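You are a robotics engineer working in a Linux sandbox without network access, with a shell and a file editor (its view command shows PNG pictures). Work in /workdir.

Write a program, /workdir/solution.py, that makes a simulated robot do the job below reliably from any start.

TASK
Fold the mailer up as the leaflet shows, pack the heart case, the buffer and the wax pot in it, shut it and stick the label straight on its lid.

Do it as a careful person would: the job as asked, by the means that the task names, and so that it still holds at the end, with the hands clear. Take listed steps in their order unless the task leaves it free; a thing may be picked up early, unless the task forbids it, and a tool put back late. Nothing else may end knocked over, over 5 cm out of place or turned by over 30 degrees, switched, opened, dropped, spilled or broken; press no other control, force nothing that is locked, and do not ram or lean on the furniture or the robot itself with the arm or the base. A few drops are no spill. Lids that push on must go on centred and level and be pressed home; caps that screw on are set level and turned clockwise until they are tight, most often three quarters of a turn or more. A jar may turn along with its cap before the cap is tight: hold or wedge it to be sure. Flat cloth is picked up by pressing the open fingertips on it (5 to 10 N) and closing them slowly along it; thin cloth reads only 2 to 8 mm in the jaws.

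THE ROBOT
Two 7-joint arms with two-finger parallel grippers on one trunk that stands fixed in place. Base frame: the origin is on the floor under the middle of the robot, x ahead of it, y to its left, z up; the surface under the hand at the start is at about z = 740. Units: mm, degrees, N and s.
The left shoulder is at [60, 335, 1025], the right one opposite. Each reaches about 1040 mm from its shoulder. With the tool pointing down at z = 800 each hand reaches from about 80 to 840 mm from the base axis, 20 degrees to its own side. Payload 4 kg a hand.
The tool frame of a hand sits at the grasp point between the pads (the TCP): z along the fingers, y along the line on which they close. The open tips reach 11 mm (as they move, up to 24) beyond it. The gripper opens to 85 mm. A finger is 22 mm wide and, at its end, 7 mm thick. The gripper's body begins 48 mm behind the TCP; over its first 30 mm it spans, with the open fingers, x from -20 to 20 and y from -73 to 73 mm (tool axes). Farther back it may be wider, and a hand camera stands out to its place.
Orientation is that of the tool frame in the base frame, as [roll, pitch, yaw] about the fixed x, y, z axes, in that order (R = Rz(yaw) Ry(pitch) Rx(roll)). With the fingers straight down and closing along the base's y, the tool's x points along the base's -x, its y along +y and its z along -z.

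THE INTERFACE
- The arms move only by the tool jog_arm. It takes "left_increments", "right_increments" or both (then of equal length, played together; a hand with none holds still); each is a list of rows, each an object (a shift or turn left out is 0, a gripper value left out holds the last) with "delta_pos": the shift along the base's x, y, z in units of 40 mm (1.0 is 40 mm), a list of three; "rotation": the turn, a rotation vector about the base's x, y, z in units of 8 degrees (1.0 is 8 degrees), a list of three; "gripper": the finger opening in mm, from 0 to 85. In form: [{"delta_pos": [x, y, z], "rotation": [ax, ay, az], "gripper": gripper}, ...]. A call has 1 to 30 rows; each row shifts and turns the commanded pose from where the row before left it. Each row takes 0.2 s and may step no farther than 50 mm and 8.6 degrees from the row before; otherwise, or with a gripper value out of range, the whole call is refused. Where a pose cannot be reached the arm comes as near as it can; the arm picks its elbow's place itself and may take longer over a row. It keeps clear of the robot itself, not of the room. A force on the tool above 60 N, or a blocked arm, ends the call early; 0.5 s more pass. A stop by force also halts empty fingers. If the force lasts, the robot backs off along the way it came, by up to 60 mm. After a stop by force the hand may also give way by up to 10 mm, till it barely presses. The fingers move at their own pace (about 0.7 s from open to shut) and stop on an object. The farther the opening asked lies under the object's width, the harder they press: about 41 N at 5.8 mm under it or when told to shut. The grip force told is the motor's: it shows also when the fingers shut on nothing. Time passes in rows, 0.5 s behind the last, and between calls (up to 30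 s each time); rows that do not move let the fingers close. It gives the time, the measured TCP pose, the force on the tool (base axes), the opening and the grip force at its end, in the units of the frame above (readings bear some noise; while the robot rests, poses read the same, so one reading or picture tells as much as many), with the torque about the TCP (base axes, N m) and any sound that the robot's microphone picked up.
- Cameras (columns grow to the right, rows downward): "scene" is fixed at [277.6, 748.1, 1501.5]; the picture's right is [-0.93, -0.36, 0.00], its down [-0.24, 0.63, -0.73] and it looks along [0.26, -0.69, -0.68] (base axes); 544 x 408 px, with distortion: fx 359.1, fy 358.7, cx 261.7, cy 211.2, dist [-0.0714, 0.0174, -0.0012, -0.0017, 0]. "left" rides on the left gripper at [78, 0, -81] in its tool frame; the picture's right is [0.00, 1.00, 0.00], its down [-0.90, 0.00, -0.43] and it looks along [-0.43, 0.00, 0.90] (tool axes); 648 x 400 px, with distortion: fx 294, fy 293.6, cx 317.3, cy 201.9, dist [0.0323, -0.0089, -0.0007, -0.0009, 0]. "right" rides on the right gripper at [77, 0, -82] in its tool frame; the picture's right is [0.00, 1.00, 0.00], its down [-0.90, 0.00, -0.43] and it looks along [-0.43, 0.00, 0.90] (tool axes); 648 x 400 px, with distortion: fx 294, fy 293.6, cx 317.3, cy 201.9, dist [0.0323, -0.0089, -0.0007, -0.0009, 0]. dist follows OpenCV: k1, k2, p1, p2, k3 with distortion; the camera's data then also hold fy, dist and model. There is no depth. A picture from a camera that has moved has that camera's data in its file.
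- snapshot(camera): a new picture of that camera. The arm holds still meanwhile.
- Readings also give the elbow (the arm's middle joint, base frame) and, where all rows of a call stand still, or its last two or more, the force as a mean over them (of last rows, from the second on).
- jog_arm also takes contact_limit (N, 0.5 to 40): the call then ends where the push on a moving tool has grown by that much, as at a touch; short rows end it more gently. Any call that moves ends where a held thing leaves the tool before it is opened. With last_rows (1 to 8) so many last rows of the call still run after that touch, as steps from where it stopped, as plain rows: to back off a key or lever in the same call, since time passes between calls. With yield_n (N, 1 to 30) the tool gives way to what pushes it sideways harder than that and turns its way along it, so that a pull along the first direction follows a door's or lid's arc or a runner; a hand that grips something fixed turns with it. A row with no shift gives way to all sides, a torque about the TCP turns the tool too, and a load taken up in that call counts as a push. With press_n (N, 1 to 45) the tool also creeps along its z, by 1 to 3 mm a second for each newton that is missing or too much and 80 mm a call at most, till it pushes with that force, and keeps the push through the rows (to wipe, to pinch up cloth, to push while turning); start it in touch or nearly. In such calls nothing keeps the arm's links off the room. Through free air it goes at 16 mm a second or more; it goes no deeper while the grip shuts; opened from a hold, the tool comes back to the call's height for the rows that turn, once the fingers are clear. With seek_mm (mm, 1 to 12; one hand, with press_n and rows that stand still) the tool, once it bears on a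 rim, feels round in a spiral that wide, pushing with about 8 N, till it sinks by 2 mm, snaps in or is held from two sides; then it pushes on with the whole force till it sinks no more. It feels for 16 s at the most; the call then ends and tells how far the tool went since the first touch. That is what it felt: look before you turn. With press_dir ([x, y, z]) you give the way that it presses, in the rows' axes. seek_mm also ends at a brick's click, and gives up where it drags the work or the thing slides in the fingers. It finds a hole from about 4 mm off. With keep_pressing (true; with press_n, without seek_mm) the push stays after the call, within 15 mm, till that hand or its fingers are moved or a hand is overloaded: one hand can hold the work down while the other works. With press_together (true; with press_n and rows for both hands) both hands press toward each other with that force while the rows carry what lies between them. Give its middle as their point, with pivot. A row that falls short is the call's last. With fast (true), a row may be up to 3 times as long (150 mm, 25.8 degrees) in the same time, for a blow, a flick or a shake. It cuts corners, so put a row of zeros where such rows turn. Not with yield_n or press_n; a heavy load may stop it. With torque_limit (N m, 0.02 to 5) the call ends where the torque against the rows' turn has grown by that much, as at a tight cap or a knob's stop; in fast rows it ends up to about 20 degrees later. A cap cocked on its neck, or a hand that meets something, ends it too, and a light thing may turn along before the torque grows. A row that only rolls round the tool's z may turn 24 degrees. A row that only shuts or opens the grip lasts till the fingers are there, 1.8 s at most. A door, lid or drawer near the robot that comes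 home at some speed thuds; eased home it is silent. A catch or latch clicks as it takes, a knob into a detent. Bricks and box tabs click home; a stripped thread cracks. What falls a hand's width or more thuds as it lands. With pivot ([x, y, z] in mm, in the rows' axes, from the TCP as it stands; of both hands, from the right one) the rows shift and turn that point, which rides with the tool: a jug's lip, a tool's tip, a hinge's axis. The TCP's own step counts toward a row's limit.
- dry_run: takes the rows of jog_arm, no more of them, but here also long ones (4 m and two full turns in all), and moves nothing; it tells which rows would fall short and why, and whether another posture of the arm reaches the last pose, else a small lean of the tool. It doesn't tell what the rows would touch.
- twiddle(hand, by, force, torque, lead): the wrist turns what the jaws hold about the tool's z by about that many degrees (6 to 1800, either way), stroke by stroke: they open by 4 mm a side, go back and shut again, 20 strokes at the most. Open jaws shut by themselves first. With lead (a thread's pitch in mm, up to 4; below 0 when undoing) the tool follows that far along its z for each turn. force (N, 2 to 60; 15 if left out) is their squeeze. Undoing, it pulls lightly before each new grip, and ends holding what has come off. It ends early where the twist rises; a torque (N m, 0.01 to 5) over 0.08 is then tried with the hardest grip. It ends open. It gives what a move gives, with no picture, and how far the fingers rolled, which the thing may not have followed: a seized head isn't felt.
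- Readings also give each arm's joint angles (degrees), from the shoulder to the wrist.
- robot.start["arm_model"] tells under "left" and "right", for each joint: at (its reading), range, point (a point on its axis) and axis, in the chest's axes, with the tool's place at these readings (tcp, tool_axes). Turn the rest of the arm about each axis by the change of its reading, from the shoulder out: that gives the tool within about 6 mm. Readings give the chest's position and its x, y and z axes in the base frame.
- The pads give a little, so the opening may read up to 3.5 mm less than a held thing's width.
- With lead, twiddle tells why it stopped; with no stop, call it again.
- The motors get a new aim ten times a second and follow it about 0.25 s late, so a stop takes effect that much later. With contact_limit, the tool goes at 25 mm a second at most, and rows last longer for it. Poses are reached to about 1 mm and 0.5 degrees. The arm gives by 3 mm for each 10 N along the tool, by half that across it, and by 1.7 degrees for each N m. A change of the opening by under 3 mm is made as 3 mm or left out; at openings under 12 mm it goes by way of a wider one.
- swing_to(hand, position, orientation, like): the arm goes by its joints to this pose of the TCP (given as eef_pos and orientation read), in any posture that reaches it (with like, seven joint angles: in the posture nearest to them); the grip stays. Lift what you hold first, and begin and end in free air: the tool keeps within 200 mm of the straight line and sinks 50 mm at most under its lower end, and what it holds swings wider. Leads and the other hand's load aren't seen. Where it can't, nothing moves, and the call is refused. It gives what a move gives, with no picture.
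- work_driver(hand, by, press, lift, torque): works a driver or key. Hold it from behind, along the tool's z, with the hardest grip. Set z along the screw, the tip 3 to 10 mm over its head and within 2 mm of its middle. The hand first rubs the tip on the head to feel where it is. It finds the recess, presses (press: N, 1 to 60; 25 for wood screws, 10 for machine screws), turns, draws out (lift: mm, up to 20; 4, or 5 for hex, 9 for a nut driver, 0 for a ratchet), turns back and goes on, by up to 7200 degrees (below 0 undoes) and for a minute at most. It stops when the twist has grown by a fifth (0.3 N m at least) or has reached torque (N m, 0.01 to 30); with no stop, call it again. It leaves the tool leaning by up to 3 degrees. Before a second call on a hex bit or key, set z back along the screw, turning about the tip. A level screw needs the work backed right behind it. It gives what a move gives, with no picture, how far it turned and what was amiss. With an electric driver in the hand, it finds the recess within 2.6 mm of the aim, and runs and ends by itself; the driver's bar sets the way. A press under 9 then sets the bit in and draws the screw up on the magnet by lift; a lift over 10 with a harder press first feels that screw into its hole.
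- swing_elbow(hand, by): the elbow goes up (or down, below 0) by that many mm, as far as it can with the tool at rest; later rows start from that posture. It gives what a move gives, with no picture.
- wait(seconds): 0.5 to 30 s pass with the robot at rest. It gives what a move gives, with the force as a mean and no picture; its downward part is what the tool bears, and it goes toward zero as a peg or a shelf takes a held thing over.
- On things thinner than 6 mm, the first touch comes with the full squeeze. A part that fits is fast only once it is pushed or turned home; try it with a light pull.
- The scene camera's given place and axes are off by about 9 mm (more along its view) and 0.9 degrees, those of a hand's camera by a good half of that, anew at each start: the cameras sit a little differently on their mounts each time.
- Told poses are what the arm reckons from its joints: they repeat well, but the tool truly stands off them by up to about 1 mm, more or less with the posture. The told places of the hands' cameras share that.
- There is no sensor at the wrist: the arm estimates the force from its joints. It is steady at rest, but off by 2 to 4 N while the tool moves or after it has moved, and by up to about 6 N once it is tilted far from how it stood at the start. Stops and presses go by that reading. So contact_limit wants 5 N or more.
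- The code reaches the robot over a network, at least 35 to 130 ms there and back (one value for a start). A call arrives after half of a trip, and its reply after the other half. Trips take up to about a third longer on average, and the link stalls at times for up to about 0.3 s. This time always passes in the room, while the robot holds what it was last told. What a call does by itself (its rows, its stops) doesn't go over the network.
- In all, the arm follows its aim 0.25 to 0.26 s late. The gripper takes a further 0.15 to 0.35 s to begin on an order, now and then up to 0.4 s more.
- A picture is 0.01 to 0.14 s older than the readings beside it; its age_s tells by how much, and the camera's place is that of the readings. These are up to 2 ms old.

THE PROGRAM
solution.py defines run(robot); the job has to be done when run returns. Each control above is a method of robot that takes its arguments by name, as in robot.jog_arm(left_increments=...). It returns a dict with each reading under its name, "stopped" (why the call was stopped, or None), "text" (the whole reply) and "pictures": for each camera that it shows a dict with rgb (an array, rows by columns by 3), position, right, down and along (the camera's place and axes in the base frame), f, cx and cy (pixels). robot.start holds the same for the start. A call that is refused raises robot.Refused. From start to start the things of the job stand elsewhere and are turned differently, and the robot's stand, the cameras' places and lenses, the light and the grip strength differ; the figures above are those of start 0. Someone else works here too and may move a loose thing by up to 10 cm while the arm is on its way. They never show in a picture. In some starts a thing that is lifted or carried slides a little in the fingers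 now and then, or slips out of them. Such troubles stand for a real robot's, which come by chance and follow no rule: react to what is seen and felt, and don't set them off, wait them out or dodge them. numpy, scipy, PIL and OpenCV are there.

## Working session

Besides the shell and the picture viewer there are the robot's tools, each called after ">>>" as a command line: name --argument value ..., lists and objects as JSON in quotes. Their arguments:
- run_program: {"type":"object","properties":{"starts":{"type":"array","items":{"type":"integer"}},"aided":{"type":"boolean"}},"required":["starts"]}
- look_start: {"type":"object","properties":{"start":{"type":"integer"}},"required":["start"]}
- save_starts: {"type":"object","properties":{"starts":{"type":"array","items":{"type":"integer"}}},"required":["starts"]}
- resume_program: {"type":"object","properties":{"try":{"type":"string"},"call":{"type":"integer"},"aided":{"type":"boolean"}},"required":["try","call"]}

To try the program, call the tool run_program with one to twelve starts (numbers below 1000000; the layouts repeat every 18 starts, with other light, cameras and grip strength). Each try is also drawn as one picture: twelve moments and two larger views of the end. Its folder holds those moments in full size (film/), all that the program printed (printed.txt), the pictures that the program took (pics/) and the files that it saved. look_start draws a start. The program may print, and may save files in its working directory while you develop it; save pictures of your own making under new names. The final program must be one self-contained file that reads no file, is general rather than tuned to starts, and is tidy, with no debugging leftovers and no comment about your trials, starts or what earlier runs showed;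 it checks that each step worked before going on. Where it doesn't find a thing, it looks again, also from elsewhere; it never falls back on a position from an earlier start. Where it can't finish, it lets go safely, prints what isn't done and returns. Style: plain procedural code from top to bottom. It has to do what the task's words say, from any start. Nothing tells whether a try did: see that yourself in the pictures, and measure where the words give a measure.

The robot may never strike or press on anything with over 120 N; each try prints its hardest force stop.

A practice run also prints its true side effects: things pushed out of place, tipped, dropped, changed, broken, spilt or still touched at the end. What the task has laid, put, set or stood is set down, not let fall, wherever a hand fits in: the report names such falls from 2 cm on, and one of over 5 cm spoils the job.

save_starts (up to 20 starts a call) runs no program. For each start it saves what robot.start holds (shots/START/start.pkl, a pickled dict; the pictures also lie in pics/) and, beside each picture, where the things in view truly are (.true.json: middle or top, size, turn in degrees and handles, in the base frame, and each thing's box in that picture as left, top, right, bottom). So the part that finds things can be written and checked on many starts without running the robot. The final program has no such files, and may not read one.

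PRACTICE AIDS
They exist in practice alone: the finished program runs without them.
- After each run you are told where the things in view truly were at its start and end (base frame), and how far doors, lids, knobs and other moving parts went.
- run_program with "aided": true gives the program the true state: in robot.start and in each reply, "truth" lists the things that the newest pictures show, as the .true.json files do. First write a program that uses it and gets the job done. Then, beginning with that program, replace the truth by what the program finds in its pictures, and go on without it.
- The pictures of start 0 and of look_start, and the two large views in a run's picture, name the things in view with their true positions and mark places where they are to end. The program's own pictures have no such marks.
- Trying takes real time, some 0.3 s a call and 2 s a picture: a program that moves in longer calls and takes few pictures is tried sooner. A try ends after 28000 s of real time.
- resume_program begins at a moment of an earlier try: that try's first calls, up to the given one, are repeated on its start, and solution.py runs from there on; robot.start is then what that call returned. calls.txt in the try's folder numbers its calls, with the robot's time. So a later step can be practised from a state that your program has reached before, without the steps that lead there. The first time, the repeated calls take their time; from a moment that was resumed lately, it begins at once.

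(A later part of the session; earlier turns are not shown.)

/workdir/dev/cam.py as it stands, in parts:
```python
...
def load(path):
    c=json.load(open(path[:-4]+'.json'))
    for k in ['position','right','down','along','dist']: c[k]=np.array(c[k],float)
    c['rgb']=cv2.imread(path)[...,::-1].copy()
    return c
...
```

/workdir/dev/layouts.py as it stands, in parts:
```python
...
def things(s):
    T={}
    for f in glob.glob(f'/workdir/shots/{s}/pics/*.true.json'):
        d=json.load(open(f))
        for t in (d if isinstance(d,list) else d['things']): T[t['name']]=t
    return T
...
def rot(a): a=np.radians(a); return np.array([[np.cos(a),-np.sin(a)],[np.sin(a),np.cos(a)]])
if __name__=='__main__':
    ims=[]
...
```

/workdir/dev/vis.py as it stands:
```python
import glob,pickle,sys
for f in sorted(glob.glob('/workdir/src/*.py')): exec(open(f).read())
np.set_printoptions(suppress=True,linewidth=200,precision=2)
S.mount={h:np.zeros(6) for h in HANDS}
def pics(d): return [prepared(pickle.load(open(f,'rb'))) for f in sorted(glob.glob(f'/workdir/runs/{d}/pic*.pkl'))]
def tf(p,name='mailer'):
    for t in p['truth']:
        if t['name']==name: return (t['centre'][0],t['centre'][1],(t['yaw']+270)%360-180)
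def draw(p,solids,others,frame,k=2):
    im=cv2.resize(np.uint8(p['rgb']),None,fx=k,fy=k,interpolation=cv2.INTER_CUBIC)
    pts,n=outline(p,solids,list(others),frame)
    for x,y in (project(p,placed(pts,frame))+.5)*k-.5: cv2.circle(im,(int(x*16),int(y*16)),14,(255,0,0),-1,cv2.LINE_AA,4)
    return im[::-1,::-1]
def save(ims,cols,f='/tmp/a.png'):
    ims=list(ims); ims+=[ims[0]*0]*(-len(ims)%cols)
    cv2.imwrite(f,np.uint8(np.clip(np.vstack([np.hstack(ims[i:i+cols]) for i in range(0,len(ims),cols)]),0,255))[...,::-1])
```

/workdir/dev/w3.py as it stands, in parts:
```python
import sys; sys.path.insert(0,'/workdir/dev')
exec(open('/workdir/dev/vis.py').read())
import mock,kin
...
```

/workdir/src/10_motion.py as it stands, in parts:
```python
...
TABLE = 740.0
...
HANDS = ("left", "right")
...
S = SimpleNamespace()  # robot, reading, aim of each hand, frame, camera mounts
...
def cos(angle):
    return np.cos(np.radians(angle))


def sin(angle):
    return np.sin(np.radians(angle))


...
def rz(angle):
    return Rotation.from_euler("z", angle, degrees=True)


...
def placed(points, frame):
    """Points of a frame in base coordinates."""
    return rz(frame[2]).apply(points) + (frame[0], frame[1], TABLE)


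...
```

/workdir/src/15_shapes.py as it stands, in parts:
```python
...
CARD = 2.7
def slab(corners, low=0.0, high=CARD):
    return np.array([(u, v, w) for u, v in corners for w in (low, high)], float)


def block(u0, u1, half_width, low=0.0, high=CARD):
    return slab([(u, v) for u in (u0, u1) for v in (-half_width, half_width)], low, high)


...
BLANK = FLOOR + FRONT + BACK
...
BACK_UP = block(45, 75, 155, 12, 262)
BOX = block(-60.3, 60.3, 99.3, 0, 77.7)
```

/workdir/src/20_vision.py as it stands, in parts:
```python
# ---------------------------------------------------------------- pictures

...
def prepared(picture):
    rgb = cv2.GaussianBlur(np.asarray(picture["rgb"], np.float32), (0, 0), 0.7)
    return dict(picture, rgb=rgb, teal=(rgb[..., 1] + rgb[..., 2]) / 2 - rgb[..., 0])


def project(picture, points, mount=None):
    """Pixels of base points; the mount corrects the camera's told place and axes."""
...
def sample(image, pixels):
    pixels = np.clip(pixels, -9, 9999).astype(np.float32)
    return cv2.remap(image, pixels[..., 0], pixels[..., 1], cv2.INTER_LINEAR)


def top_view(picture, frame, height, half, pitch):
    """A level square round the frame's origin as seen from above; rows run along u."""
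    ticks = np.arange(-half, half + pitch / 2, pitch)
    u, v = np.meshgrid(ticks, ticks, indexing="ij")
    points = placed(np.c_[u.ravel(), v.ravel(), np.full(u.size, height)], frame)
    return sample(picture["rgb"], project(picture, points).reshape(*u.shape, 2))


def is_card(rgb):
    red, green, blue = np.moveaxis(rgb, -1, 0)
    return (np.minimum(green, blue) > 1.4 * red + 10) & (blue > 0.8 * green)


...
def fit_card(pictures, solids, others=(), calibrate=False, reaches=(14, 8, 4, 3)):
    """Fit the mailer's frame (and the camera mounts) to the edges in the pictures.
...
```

View /tmp/a.png

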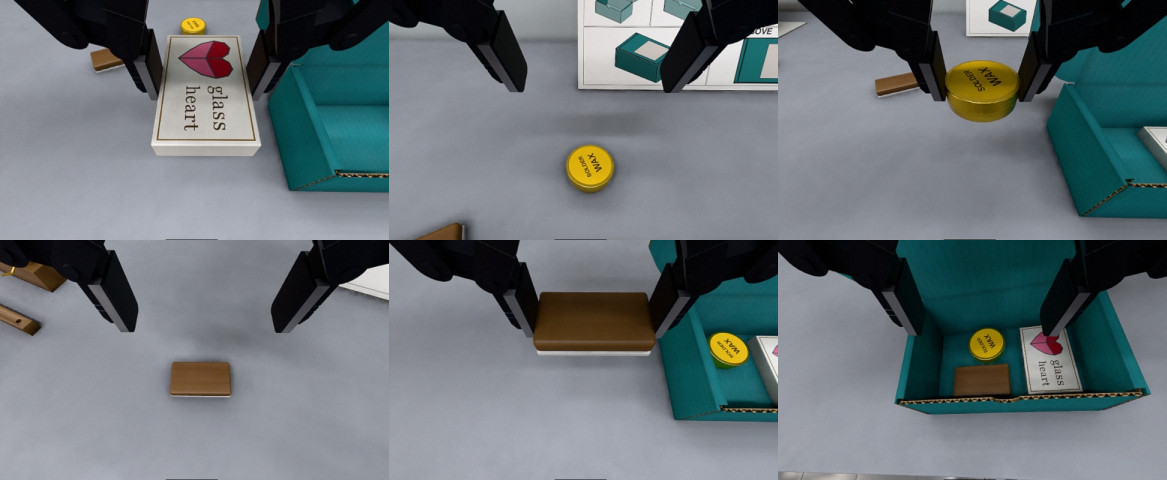

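```bash
cd /workdir; cat > src/22_find.py <<'E'
def search_blank(pictures):
    """The rough frame of the flat blank: its shape is matched to the card in a top view."""
    centre, pitch = (560, 0, 0), 5
    views = np.array([top_view(picture, centre, CARD, 660, pitch) for picture in pictures])
    votes = np.where(is_card(views), 1, np.where(views.max(axis=3) > 60, -1, 0)).sum(axis=0)
    matches = []
    for angle in range(-60, 61, 2):
        shape = np.zeros((141, 141), np.uint8)
        for solid in BLANK:
            cv2.fillConvexPoly(shape, cv2.convexHull(np.int32(rz(angle).apply(solid)[:, 1::-1] / pitch + 70.5)), 1)
        template = 2.0 * shape - cv2.dilate(shape, np.ones((9, 9), np.uint8))
        score = cv2.matchTemplate(np.float32(np.sign(votes)), np.float32(template), cv2.TM_CCORR)
        row, column = np.unravel_index(score.argmax(), score.shape)
        matches.append((score.max() / shape.sum(), (row + 70) * pitch - 660, (column + 70) * pitch - 660, angle))
    share, x, y, angle = max(matches)
    return (centre[0] + x, centre[1] + y, angle) if share > 0.55 else None


def colour_masks(picture, name):
    """Masks that may hold the named thing, and the mask of red print."""
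    rgb = picture["rgb"]
    plain = rgb[(np.ptp(rgb, axis=2) < 0.25 * rgb.max(axis=2)) & (rgb.max(axis=2) > 70)]
    tint = np.median(plain / plain.mean(axis=1, keepdims=True), axis=0) if len(plain) else 1
    red, green, blue = np.moveaxis(rgb / tint, 2, 0)
    printed = (red > 1.25 * green + 10) & (blue > 0.85 * green)
    if name == "wax pot":
        return [(blue < part * green) & (green > 0.68 * red) & (green < red) & (red > 50) for part in (0.45, 0.65)], printed
    if name == "buffer":
        return [(blue < part * red) & (blue < 0.9 * green) & (green < 0.8 * red) & (red > 35) for part in (0.5, 0.7)], printed
    white = np.minimum(np.minimum(red, green), 1.15 * blue)
    return [white > level for level in 255 * 0.93 ** np.arange(1, 16)], printed


def fit_solid(picture, pixels, solid, guess):
    """The frame in which a solid looks like the hull of these pixels, and the misfit in pixels."""
    ways = np.c_[cos(np.arange(0, 360, 10)), sin(np.arange(0, 360, 10))]
    extent = (pixels @ ways.T).max(axis=0) + 0.4
    fit = least_squares(lambda frame: (project(picture, placed(solid, frame)) @ ways.T).max(axis=0) - extent,
                        guess, loss="soft_l1")
    return tuple(fit.x), np.sqrt(np.mean(fit.fun ** 2))


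def on_level(picture, pixels, height):
    """Where the rays through these pixels meet a level above the table."""
    points = np.tile([*picture["position"][:2], TABLE + height], (len(pixels), 1))
    matrix = np.array([[picture["f"], 0, picture["cx"]], [0, picture["fy"], picture["cy"]], [0, 0, 1]])
    rays = cv2.undistortPoints(np.float32(pixels)[:, None], matrix, np.array(picture["dist"]))[:, 0]
    rays = np.c_[rays, np.ones(len(rays))] @ np.array([picture["right"], picture["down"], picture["along"]])
    return (points + rays * (picture["position"][2] - TABLE - height) / np.maximum(-rays[:, 2:], 0.1))[:, :2]


def find(picture, name):
    """The frame of a thing that the picture shows whole, or None."""
    solid = SOLID[name]
    size = np.sort(np.ptp(solid[:, :2], axis=0))
    masks, printed = colour_masks(picture, name)
    fits = []
    for mask in masks:
        for contour in cv2.findContours(np.uint8(mask), cv2.RETR_LIST, cv2.CHAIN_APPROX_SIMPLE)[0]:
            hull = cv2.convexHull(contour)[:, 0]
            area = cv2.contourArea(hull)
            if area < 150 or cv2.contourArea(contour, oriented=True) > -0.7 * area:
                continue
            centre, sides, angle = cv2.minAreaRect(np.float32(on_level(picture, hull, solid[:, 2].max())))
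            if np.abs(np.sort(sides) - size - 3).max() > 15:
                continue
            inside = cv2.fillConvexPoly(np.zeros(mask.shape, np.uint8), hull, 1) > 0
            marks = np.argwhere(printed & inside)[:, ::-1]
            if name in ("heart case", "label"):
                if len(marks) < 0.01 * area:
                    continue
                du, dv = on_level(picture, marks, solid[:, 2].max()).mean(axis=0) - centre
                angle += 90 * np.round((np.degrees(np.arctan2(dv, du)) - angle) / 90)
            elif sides[1] > sides[0]:
                angle += 90
            frame, misfit = fit_solid(picture, hull, solid, (*centre, angle))
            fits.append((misfit / np.sqrt(area), frame))
    misfit, frame = min(fits, default=(1, None))
    S.misfit = misfit
    return (*frame[:2], (frame[2] + 180) % 360 - 180) if misfit < 0.05 else None


E
python - <<'E'
s=open('/workdir/src/15_shapes.py').read()
s=s.replace("""BOX = block(-60.3, 60.3, 99.3, 0, 77.7)
""","""BOX = block(-60.3, 60.3, 99.3, 0, 77.7)
SOLID = {"heart case": block(-45, 45, 28, 0, 16),
         "wax pot": slab([(25 * cos(a), 25 * sin(a)) for a in range(0, 360, 10)], 4, 17),
         "buffer": block(-35, 35, 20, 5, 16),
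         "label": block(-45.5, 45.5, 50, 75, 75)}
""")
open('/workdir/src/15_shapes.py','w').write(s)
E
cat > dev/f1.py <<'E'
import sys,time; sys.path.insert(0,'/workdir/dev')
exec(open('/workdir/dev/vis.py').read())
from layouts import things
def truef(t,n): return (*t['centre'][:2],t['yaw']+(90 if n=='label' else 0))
def report(tag,p,T):
    out=tag
    for n in SOLID:
        t0=time.time(); f=find(p,n); g=truef(T[n],n)
        px=project(p,placed(SOLID[n],g)); inview=np.all((px>3)&(px<[645,397])) and not (sample(p['rgb'],px[None]).max(axis=2)<25).any()
        if f is None: out+=f" | {n[0]} MISS {S.misfit:.3f}" if inview else ' | -'
        else: out+=f" | {n[0]} {f[0]-g[0]:.0f},{f[1]-g[1]:.0f},{0 if n=='wax pot' else (f[2]-g[2]+90)%180-90 if n=='buffer' else (f[2]-g[2]+180)%360-180:.0f} {S.misfit:.3f}"
    print(out,f'{time.time()-t0:.2f}s')
if __name__=='__main__':
  for s in range(18):
    st=pickle.load(open(f'/workdir/shots/{s}/start.pkl','rb')); T=things(s)
    P=[prepared(dict(st['pictures'][h],hand=h)) for h in HANDS]
    f=search_blank(P); m=T['mailer']
    for p in P: report(f"{s}{p['hand'][0]}",p,T)
    print('   blank',None if f is None else np.round(np.array(f)-(*m['centre'][:2],m['yaw']+90)))
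E
python dev/f1.py
```

```text
0l | h -6,2,-178 0.027 | w -6,-4,0 0.015 | b MISS 0.061 | - 0.12s
0r | - | w 2,-8,0 0.015 | - | - 0.10s
   blank [-7. -5.  0.]
1l | h -5,-7,180 0.007 | w -7,-1,0 0.011 | b 5,-7,1 0.047 | - 0.11s
1r | h MISS 0.061 | - | b MISS 0.396 | - 0.11s
   blank [ 3.  0. -1.]
2l | h -4,-5,179 0.046 | w -7,-3,0 0.008 | b MISS 0.061 | - 0.11s
2r | - | - | - | l MISS 1.000 0.10s
   blank [-3.  2. -1.]
3l | h 11,-8,-178 0.038 | w 3,-7,0 0.014 | b MISS 0.068 | - 0.12s
3r | - | w -2,-3,0 0.013 | - | - 0.10s
   blank [ 4. -7.  0.]
4l | h 1,-8,-180 0.018 | w -0,-9,0 0.010 | b MISS 0.068 | - 0.11s
4r | - | w -3,-5,0 0.013 | b MISS 0.073 | - 0.17s
   blank [-2. -9.  0.]
5l | h 6,-0,-180 0.008 | - | b MISS 0.065 | - 0.11s
5r | - | - | - | - 0.11s
   blank [ 2. -3.  0.]
6l | h -2,-0,-180 0.030 | w -0,0,0 0.025 | b MISS 0.144 | - 0.10s
6r | - | w -1,-5,0 0.012 | - | - 0.10s
   blank [-2.  0.  0.]
7l | h 4,7,-178 0.018 | w 6,5,0 0.018 | b MISS 0.062 | - 0.12s
7r | - | - | - | - 0.10s
   blank [ 2.  0. -1.]
8l | h -3,0,-180 0.049 | w -4,-3,0 0.020 | b MISS 0.082 | - 0.10s
8r | - | - | b MISS 0.069 | - 0.09s
   blank [0. 5. 0.]
9l | h 4,-5,-178 0.024 | w 1,-5,0 0.010 | b MISS 0.062 | - 0.11s
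9r | - | - | - | l MISS 1.000 0.10s
   blank [-1. -2.  1.]
10l | h -2,-4,179 0.047 | w -5,-4,0 0.014 | - | - 0.10s
10r | - | - | b MISS 0.062 | - 0.11s
   blank [-2.  0.  0.]
11l | h 10,-3,180 0.020 | w 5,-4,0 0.009 | b MISS 0.052 | - 0.12s
11r | h MISS 0.107 | - | b MISS 0.084 | - 0.10s
   blank [ 5. -4.  0.]
12l | h 3,4,-180 0.014 | - | b MISS 0.073 | - 0.11s
12r | - | - | b MISS 0.086 | - 0.12s
   blank [-7.  5.  1.]
13l | h 5,-4,-180 0.023 | w -1,-6,0 0.027 | b MISS 0.089 | - 0.10s
13r | - | - | b MISS 0.057 | l -4,8,0 0.011 0.13s
   blank [-1. 11. -1.]
14l | - | w -4,2,0 0.010 | - | - 0.10s
14r | - | - | - | - 0.10s
   blank [-2.  1.  0.]
15l | h 6,4,-180 0.021 | w 2,2,0 0.013 | b MISS 0.050 | - 0.11s
15r | - | w -7,3,0 0.020 | - | - 0.10s
   blank [-2.  5. -1.]
16l | h 4,5,-179 0.010 | w 3,4,0 0.014 | b MISS 0.064 | - 0.11s
16r | - | - | b MISS 0.064 | - 0.10s
   blank [ 6.  5. -1.]
17l | h 0,-1,179 0.012 | w -1,-1,0 0.021 | b MISS 0.082 | - 0.10s
17r | - | - | b MISS 0.066 | - 0.26s
   blank [-1.  0.  0.]
```

```bash
cd /workdir; cat > /tmp/v.py <<'E'
exec(open('/workdir/dev/f1.py').read().split("if __name__")[0])
ims=[]
for n in ('buffer','heart case'):
  for s in (0,2,3,6,8,13):
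    st=pickle.load(open(f'/workdir/shots/{s}/start.pkl','rb')); T=things(s)
    p=prepared(dict(st['pictures']['left'],hand='left')); g=truef(T[n],n)
    px=project(p,placed(SOLID[n],g)); c=px.mean(0).astype(int); k=3 if n=='buffer' else 2; r=96//k
    x0,y0=max(0,c[0]-r),min(400-2*r,max(0,c[1]-r))
    im=cv2.resize(p['rgb'][y0:y0+2*r,x0:x0+2*r],None,fx=k,fy=k,interpolation=cv2.INTER_NEAREST)
    M,_=colour_masks(p,n)
    for m,col in zip(M if n=='buffer' else M[3:8:4],[(255,0,0),(0,255,0)]):
        mm=cv2.resize(np.uint8(m[y0:y0+2*r,x0:x0+2*r]),None,fx=k,fy=k,interpolation=cv2.INTER_NEAREST)
        cv2.drawContours(im,cv2.findContours(mm,cv2.RETR_LIST,cv2.CHAIN_APPROX_SIMPLE)[0],-1,col,1)
    for x,y in (px-[x0,y0]+.5)*k: cv2.circle(im,(int(x),int(y)),2,(0,0,255),-1)
    ims.append(im)
save(ims,6)
E
python /tmp/v.py
```

```text
(no output)
```

View /tmp/a.png

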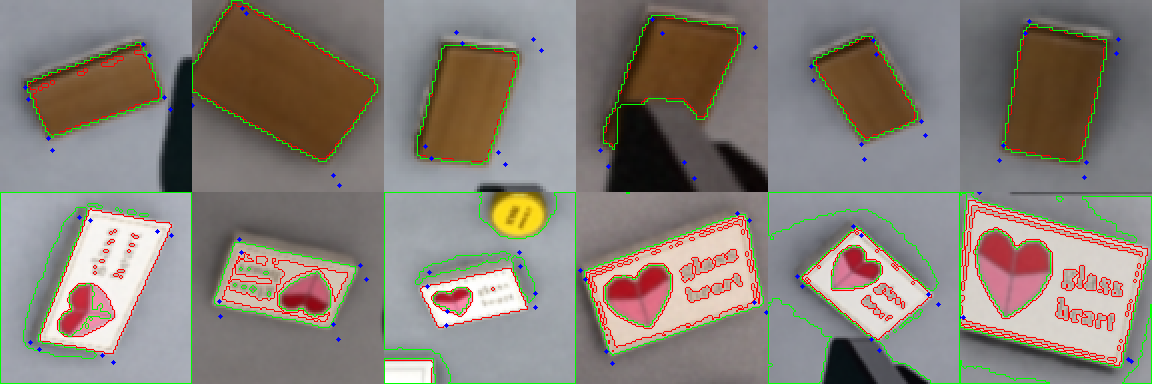

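```bash
cd /workdir; cat > /tmp/v.py <<'E'
exec(open('/workdir/dev/f1.py').read().split("if __name__")[0])
PS=[]
for s in range(18):
    st=pickle.load(open(f'/workdir/shots/{s}/start.pkl','rb')); PS.append(prepared(dict(st['pictures']['left'],hand='left')))
def score(n):
    r=[]
    for p in PS:
        find(p,n); r.append(S.misfit)
    return np.round([np.median(r),np.percentile(r,80)],3)
for a,b,lo in [(34,19,5),(33,18,5),(33,18,8),(34,19,8),(33,18,11),(32,17,5),(33,17,7),(34,18,7),(33,19,7)]:
    SOLID['buffer']=block(-a,a,b,lo,16); print(a,b,lo,score('buffer'))
for a,b,lo in [(45,28,16),(45,28,12),(45,28,6),(44,27,12)]:
    SOLID['heart case']=block(-a,a,b,lo,16); print(a,b,lo,score('heart case'))
E
python /tmp/v.py
```

```text
34 19 5 [0.04 0.06]
33 18 5 [0.02 0.04]
33 18 8 [0.01 0.03]
34 19 8 [0.03 0.05]
33 18 11 [0.01 0.02]
32 17 5 [0.02 0.03]
33 17 7 [0.01 0.02]
34 18 7 [0.03 0.04]
33 19 7 [0.02 0.04]
45 28 16 [0.01 0.01]
45 28 12 [0.01 0.02]
45 28 6 [0.01 0.03]
44 27 12 [0.01 0.01]
```

```bash
cd /workdir; sed -i 's/block(-45, 45, 28, 0, 16)/block(-45, 45, 28, 15, 16)/; s/block(-35, 35, 20, 5, 16)/block(-33, 33, 17.5, 8, 16)/' src/15_shapes.py; sed -i 's/misfit < 0.05/misfit < 0.04/' src/22_find.py; python dev/f1.py | grep -v blank | grep -E 'MISS|[0-9][0-9],' ; cat > /tmp/v.py <<'E'
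exec(open('/workdir/dev/f1.py').read().split("if __name__")[0])
for s in (12,14,17):
    P=pics(f'067_start{s}'); S.mount={h:np.zeros(6) for h in HANDS}
    S.frame=search_blank(P[:2]); f,S.mount,sh=fit_card(P,BLANK,calibrate=True); print(np.round(f,1),tf(P[0]),sh)
    for p in P: report(f"{s}{p['hand'][0]}",p,things(s))
E
python /tmp/v.py
```

```text
1r | h 6,-4,-179 0.011 | - | b MISS 0.280 | - 0.11s
2r | - | - | - | l MISS 1.000 0.12s
4l | h -1,-9,-180 0.007 | w -0,-9,0 0.010 | b -3,-10,1 0.011 | - 0.11s
7r | - | - | b -10,-9,1 0.037 | - 0.10s
8l | h -7,-3,-180 0.014 | w -4,-3,0 0.020 | b -11,-2,1 0.017 | - 0.10s
8r | - | - | b -1,13,-1 0.014 | - 0.10s
9r | - | - | - | l MISS 1.000 0.10s
11r | h -6,-20,-177 0.030 | - | b 2,-16,-0 0.013 | - 0.10s
12r | - | - | b -15,-9,-0 0.016 | - 0.10s
13r | - | - | b 1,13,0 0.013 | l -4,8,0 0.011 0.14s
[462.6  99.4 -24.9] (462.0, 100.0, -25.0) 0.9141914191419142
12l | h -1,-0,-180 0.010 | w -0,1,0 0.012 | b -1,-0,-1 0.012 | - 0.21s
12r | - | - | - | l MISS 1.000 0.10s
12l | - | - | - | - 0.10s
12r | - | - | b -1,-6,2 0.024 | - 0.09s
12l | - | w -1,-0,0 0.012 | - | l MISS 1.000 0.11s
12r | - | - | - | - 0.10s
[467.6   3.9 -33.4] (467.0, 4.0, -34.0) 0.9339622641509434
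14l | h -0,-1,-180 0.007 | w 0,-1,0 0.009 | - | - 0.11s
14r | - | - | - | l 1,0,-0 0.003 0.20s
14l | - | - | - | - 0.09s
14r | - | - | b 2,-4,0 0.017 | - 0.08s
14l | - | - | - | l MISS 1.000 0.10s
14r | - | w -1,-1,0 0.018 | b -0,-2,1 0.008 | - 0.10s
[481.1 144.2 -19.4] (481.0, 145.0, -20.0) 0.9110169491525424
17l | h -2,-1,-179 0.010 | w -0,-2,0 0.019 | b -3,-0,1 0.026 | - 0.10s
17r | - | - | - | - 0.09s
17l | - | - | b -2,-2,-1 0.013 | - 0.09s
17r | - | w -1,-5,0 0.018 | - | - 0.10s
17l | - | - | - | l MISS 1.000 0.10s
17r | h -1,-1,-179 0.016 | w -3,-5,0 0.024 | - | - 0.10s
```

```bash
cd /workdir; cat > /tmp/v.py <<'E'
exec(open('/workdir/dev/f1.py').read().split("if __name__")[0])
ims=[]; n='label'
L=[(prepared(dict(pickle.load(open(f'/workdir/shots/{s}/start.pkl','rb'))['pictures']['right'],hand='right')),s) for s in (2,9)]
L+=[(pics('067_start12')[1],12),(pics('067_start12')[4],12),(pics('067_start14')[4],14),(pics('067_start17')[4],17)]
for p,s in L:
    g=truef(things(s)[n],n)
    px=project(p,placed(SOLID[n],g)); c=px.mean(0).astype(int); k=2; r=96//k
    x0,y0=min(648-2*r,max(0,c[0]-r)),min(400-2*r,max(0,c[1]-r))
    im=cv2.resize(p['rgb'][y0:y0+2*r,x0:x0+2*r],None,fx=k,fy=k,interpolation=cv2.INTER_NEAREST)
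    M,pr=colour_masks(p,n)
    for m,col in zip([pr,M[4]],[(0,0,255),(0,255,0)]):
        mm=cv2.resize(np.uint8(m[y0:y0+2*r,x0:x0+2*r]),None,fx=k,fy=k,interpolation=cv2.INTER_NEAREST)
        cv2.drawContours(im,cv2.findContours(mm,cv2.RETR_LIST,cv2.CHAIN_APPROX_SIMPLE)[0],-1,col,1)
    ims.append(im)
save(ims,6)
E
python /tmp/v.py
```

```text
(no output)
```

View /tmp/a.png

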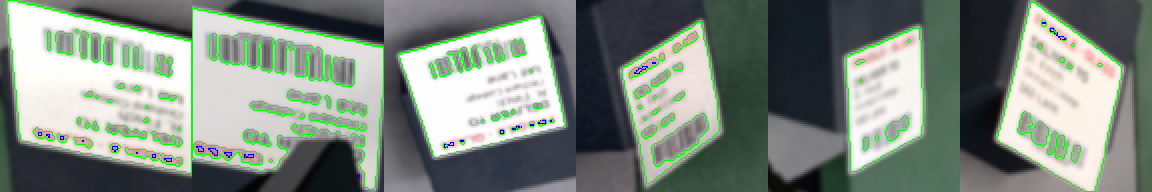

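```bash
cd /workdir; python - <<'E'
s=open('/workdir/src/22_find.py').read()
a=s.index('def colour_masks'); 
s=s[:a]+'''def colour_masks(picture, name):
    """Masks that may hold the named thing."""
    rgb = picture["rgb"]
    plain = rgb[(np.ptp(rgb, axis=2) < 0.25 * rgb.max(axis=2)) & (rgb.max(axis=2) > 70)]
    tint = np.median(plain / plain.mean(axis=1, keepdims=True), axis=0) if len(plain) else 1
    red, green, blue = np.moveaxis(rgb / tint, 2, 0)
    if name == "wax pot":
        return [(blue < part * green) & (green > 0.68 * red) & (green < red) & (red > 50) for part in (0.45, 0.65)]
    if name == "buffer":
        return [(blue < part * red) & (blue < 0.9 * green) & (green < 0.8 * red) & (red > 35) for part in (0.5, 0.7)]
    white = np.minimum(np.minimum(red, green), 1.15 * blue)
    return [white > level for level in 255 * 0.93 ** np.arange(1, 16)]


def red_print(picture, hull):
    """The pixels of red print within a hull."""
    rows, columns = np.nonzero(cv2.fillConvexPoly(np.zeros(picture["teal"].shape, np.uint8), hull, 1))
    redness = -picture["teal"][rows, columns]
    red = redness > max(np.percentile(redness, 95), np.median(redness) + 10)
    return np.c_[columns[red], rows[red]]


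def on_level(picture, pixels, height):
    """Where the rays through these pixels meet a level above the table."""
    matrix = np.array([[picture["f"], 0, picture["cx"]], [0, picture["fy"], picture["cy"]], [0, 0, 1]])
    rays = cv2.undistortPoints(np.float32(pixels)[:, None], matrix, np.array(picture["dist"]))[:, 0]
    rays = np.c_[rays, np.ones(len(rays))] @ np.array([picture["right"], picture["down"], picture["along"]])
    x, y, z = picture["position"]
    return (x, y) + rays[:, :2] * (z - TABLE - height) / np.maximum(-rays[:, 2:], 0.1)


def fit_solid(picture, hull, solid, guess):
    """The frame in which a solid looks like this hull, and the misfit in pixels."""
    ways = np.c_[cos(np.arange(0, 360, 10)), sin(np.arange(0, 360, 10))]
    extent = (hull @ ways.T).max(axis=0) + 0.4
    fit = least_squares(lambda frame: (project(picture, placed(solid, frame)) @ ways.T).max(axis=0) - extent,
                        guess, loss="soft_l1")
    return tuple(fit.x), np.sqrt(np.mean(fit.fun ** 2))


def find(picture, name, base=0):
    """The frame of a thing that the picture shows whole, or None.  Red print is at its +u end."""
    solid = SOLID[name] + (0, 0, base)
    size, top = np.sort(np.ptp(solid[:, :2], axis=0)), solid[:, 2].max()
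    fits = [(0.035, None)]
    for mask in colour_masks(picture, name):
        for contour in cv2.findContours(np.uint8(mask), cv2.RETR_LIST, cv2.CHAIN_APPROX_SIMPLE)[0]:
            hull = cv2.convexHull(contour)[:, 0]
            area = cv2.contourArea(hull)
            if area < 150 or cv2.contourArea(contour, oriented=True) > -0.7 * area:
                continue
            centre, sides, angle = cv2.minAreaRect(np.float32(on_level(picture, hull, top)))
            if np.abs(np.sort(sides) - size - 3).max() > 15:
                continue
            if name in ("heart case", "label"):
                marks = red_print(picture, hull)
                if len(marks) < 0.02 * area:
                    continue
                dx, dy = np.median(on_level(picture, marks, top), axis=0) - centre
                angle += 90 * np.round((np.degrees(np.arctan2(dy, dx)) - angle) / 90)
            elif sides[1] > sides[0]:
                angle += 90
            (x, y, angle), misfit = fit_solid(picture, hull, solid, (*centre, angle))
            fits.append((misfit / np.sqrt(area), (x, y, (angle + 180) % 360 - 180)))
    S.misfit = min(f[0] for f in fits)
    return min(fits, key=lambda fit: fit[0])[1]


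'''
open('/workdir/src/22_find.py','w').write(s)
E
cat > dev/f2.py <<'E'
exec(open('/workdir/dev/f1.py').read().split("if __name__")[0])
for s in (12,14,17):
    P=pics(f'067_start{s}'); S.mount={h:np.zeros(6) for h in HANDS}
    S.frame=search_blank(P[:2]); f,S.mount,sh=fit_card(P,BLANK,calibrate=True); print(np.round(f,1),tf(P[0]),sh)
    for p in P: report(f"{s}{p['hand'][0]}",p,things(s))
E
python dev/f2.py | grep -E '\| l'; python dev/f1.py | grep -E 'MISS|\| l'
```

```text
12r | - | - | - | l 0,-1,1 0.004 0.18s
12l | - | w -1,-0,0 0.012 | - | l 1,1,0 0.007 0.23s
14r | - | - | - | l 1,0,-0 0.003 0.17s
14l | - | - | - | l 0,-0,-1 0.005 0.18s
17l | - | - | - | l -1,-1,0 0.008 0.17s
1r | h 6,-4,-179 0.011 | - | b MISS 0.035 | - 0.10s
2r | - | - | - | l -5,6,-1 0.016 0.32s
9r | - | - | - | l 0,-6,1 0.007 0.15s
13r | - | - | b 1,13,0 0.013 | l -4,8,0 0.011 0.13s
```

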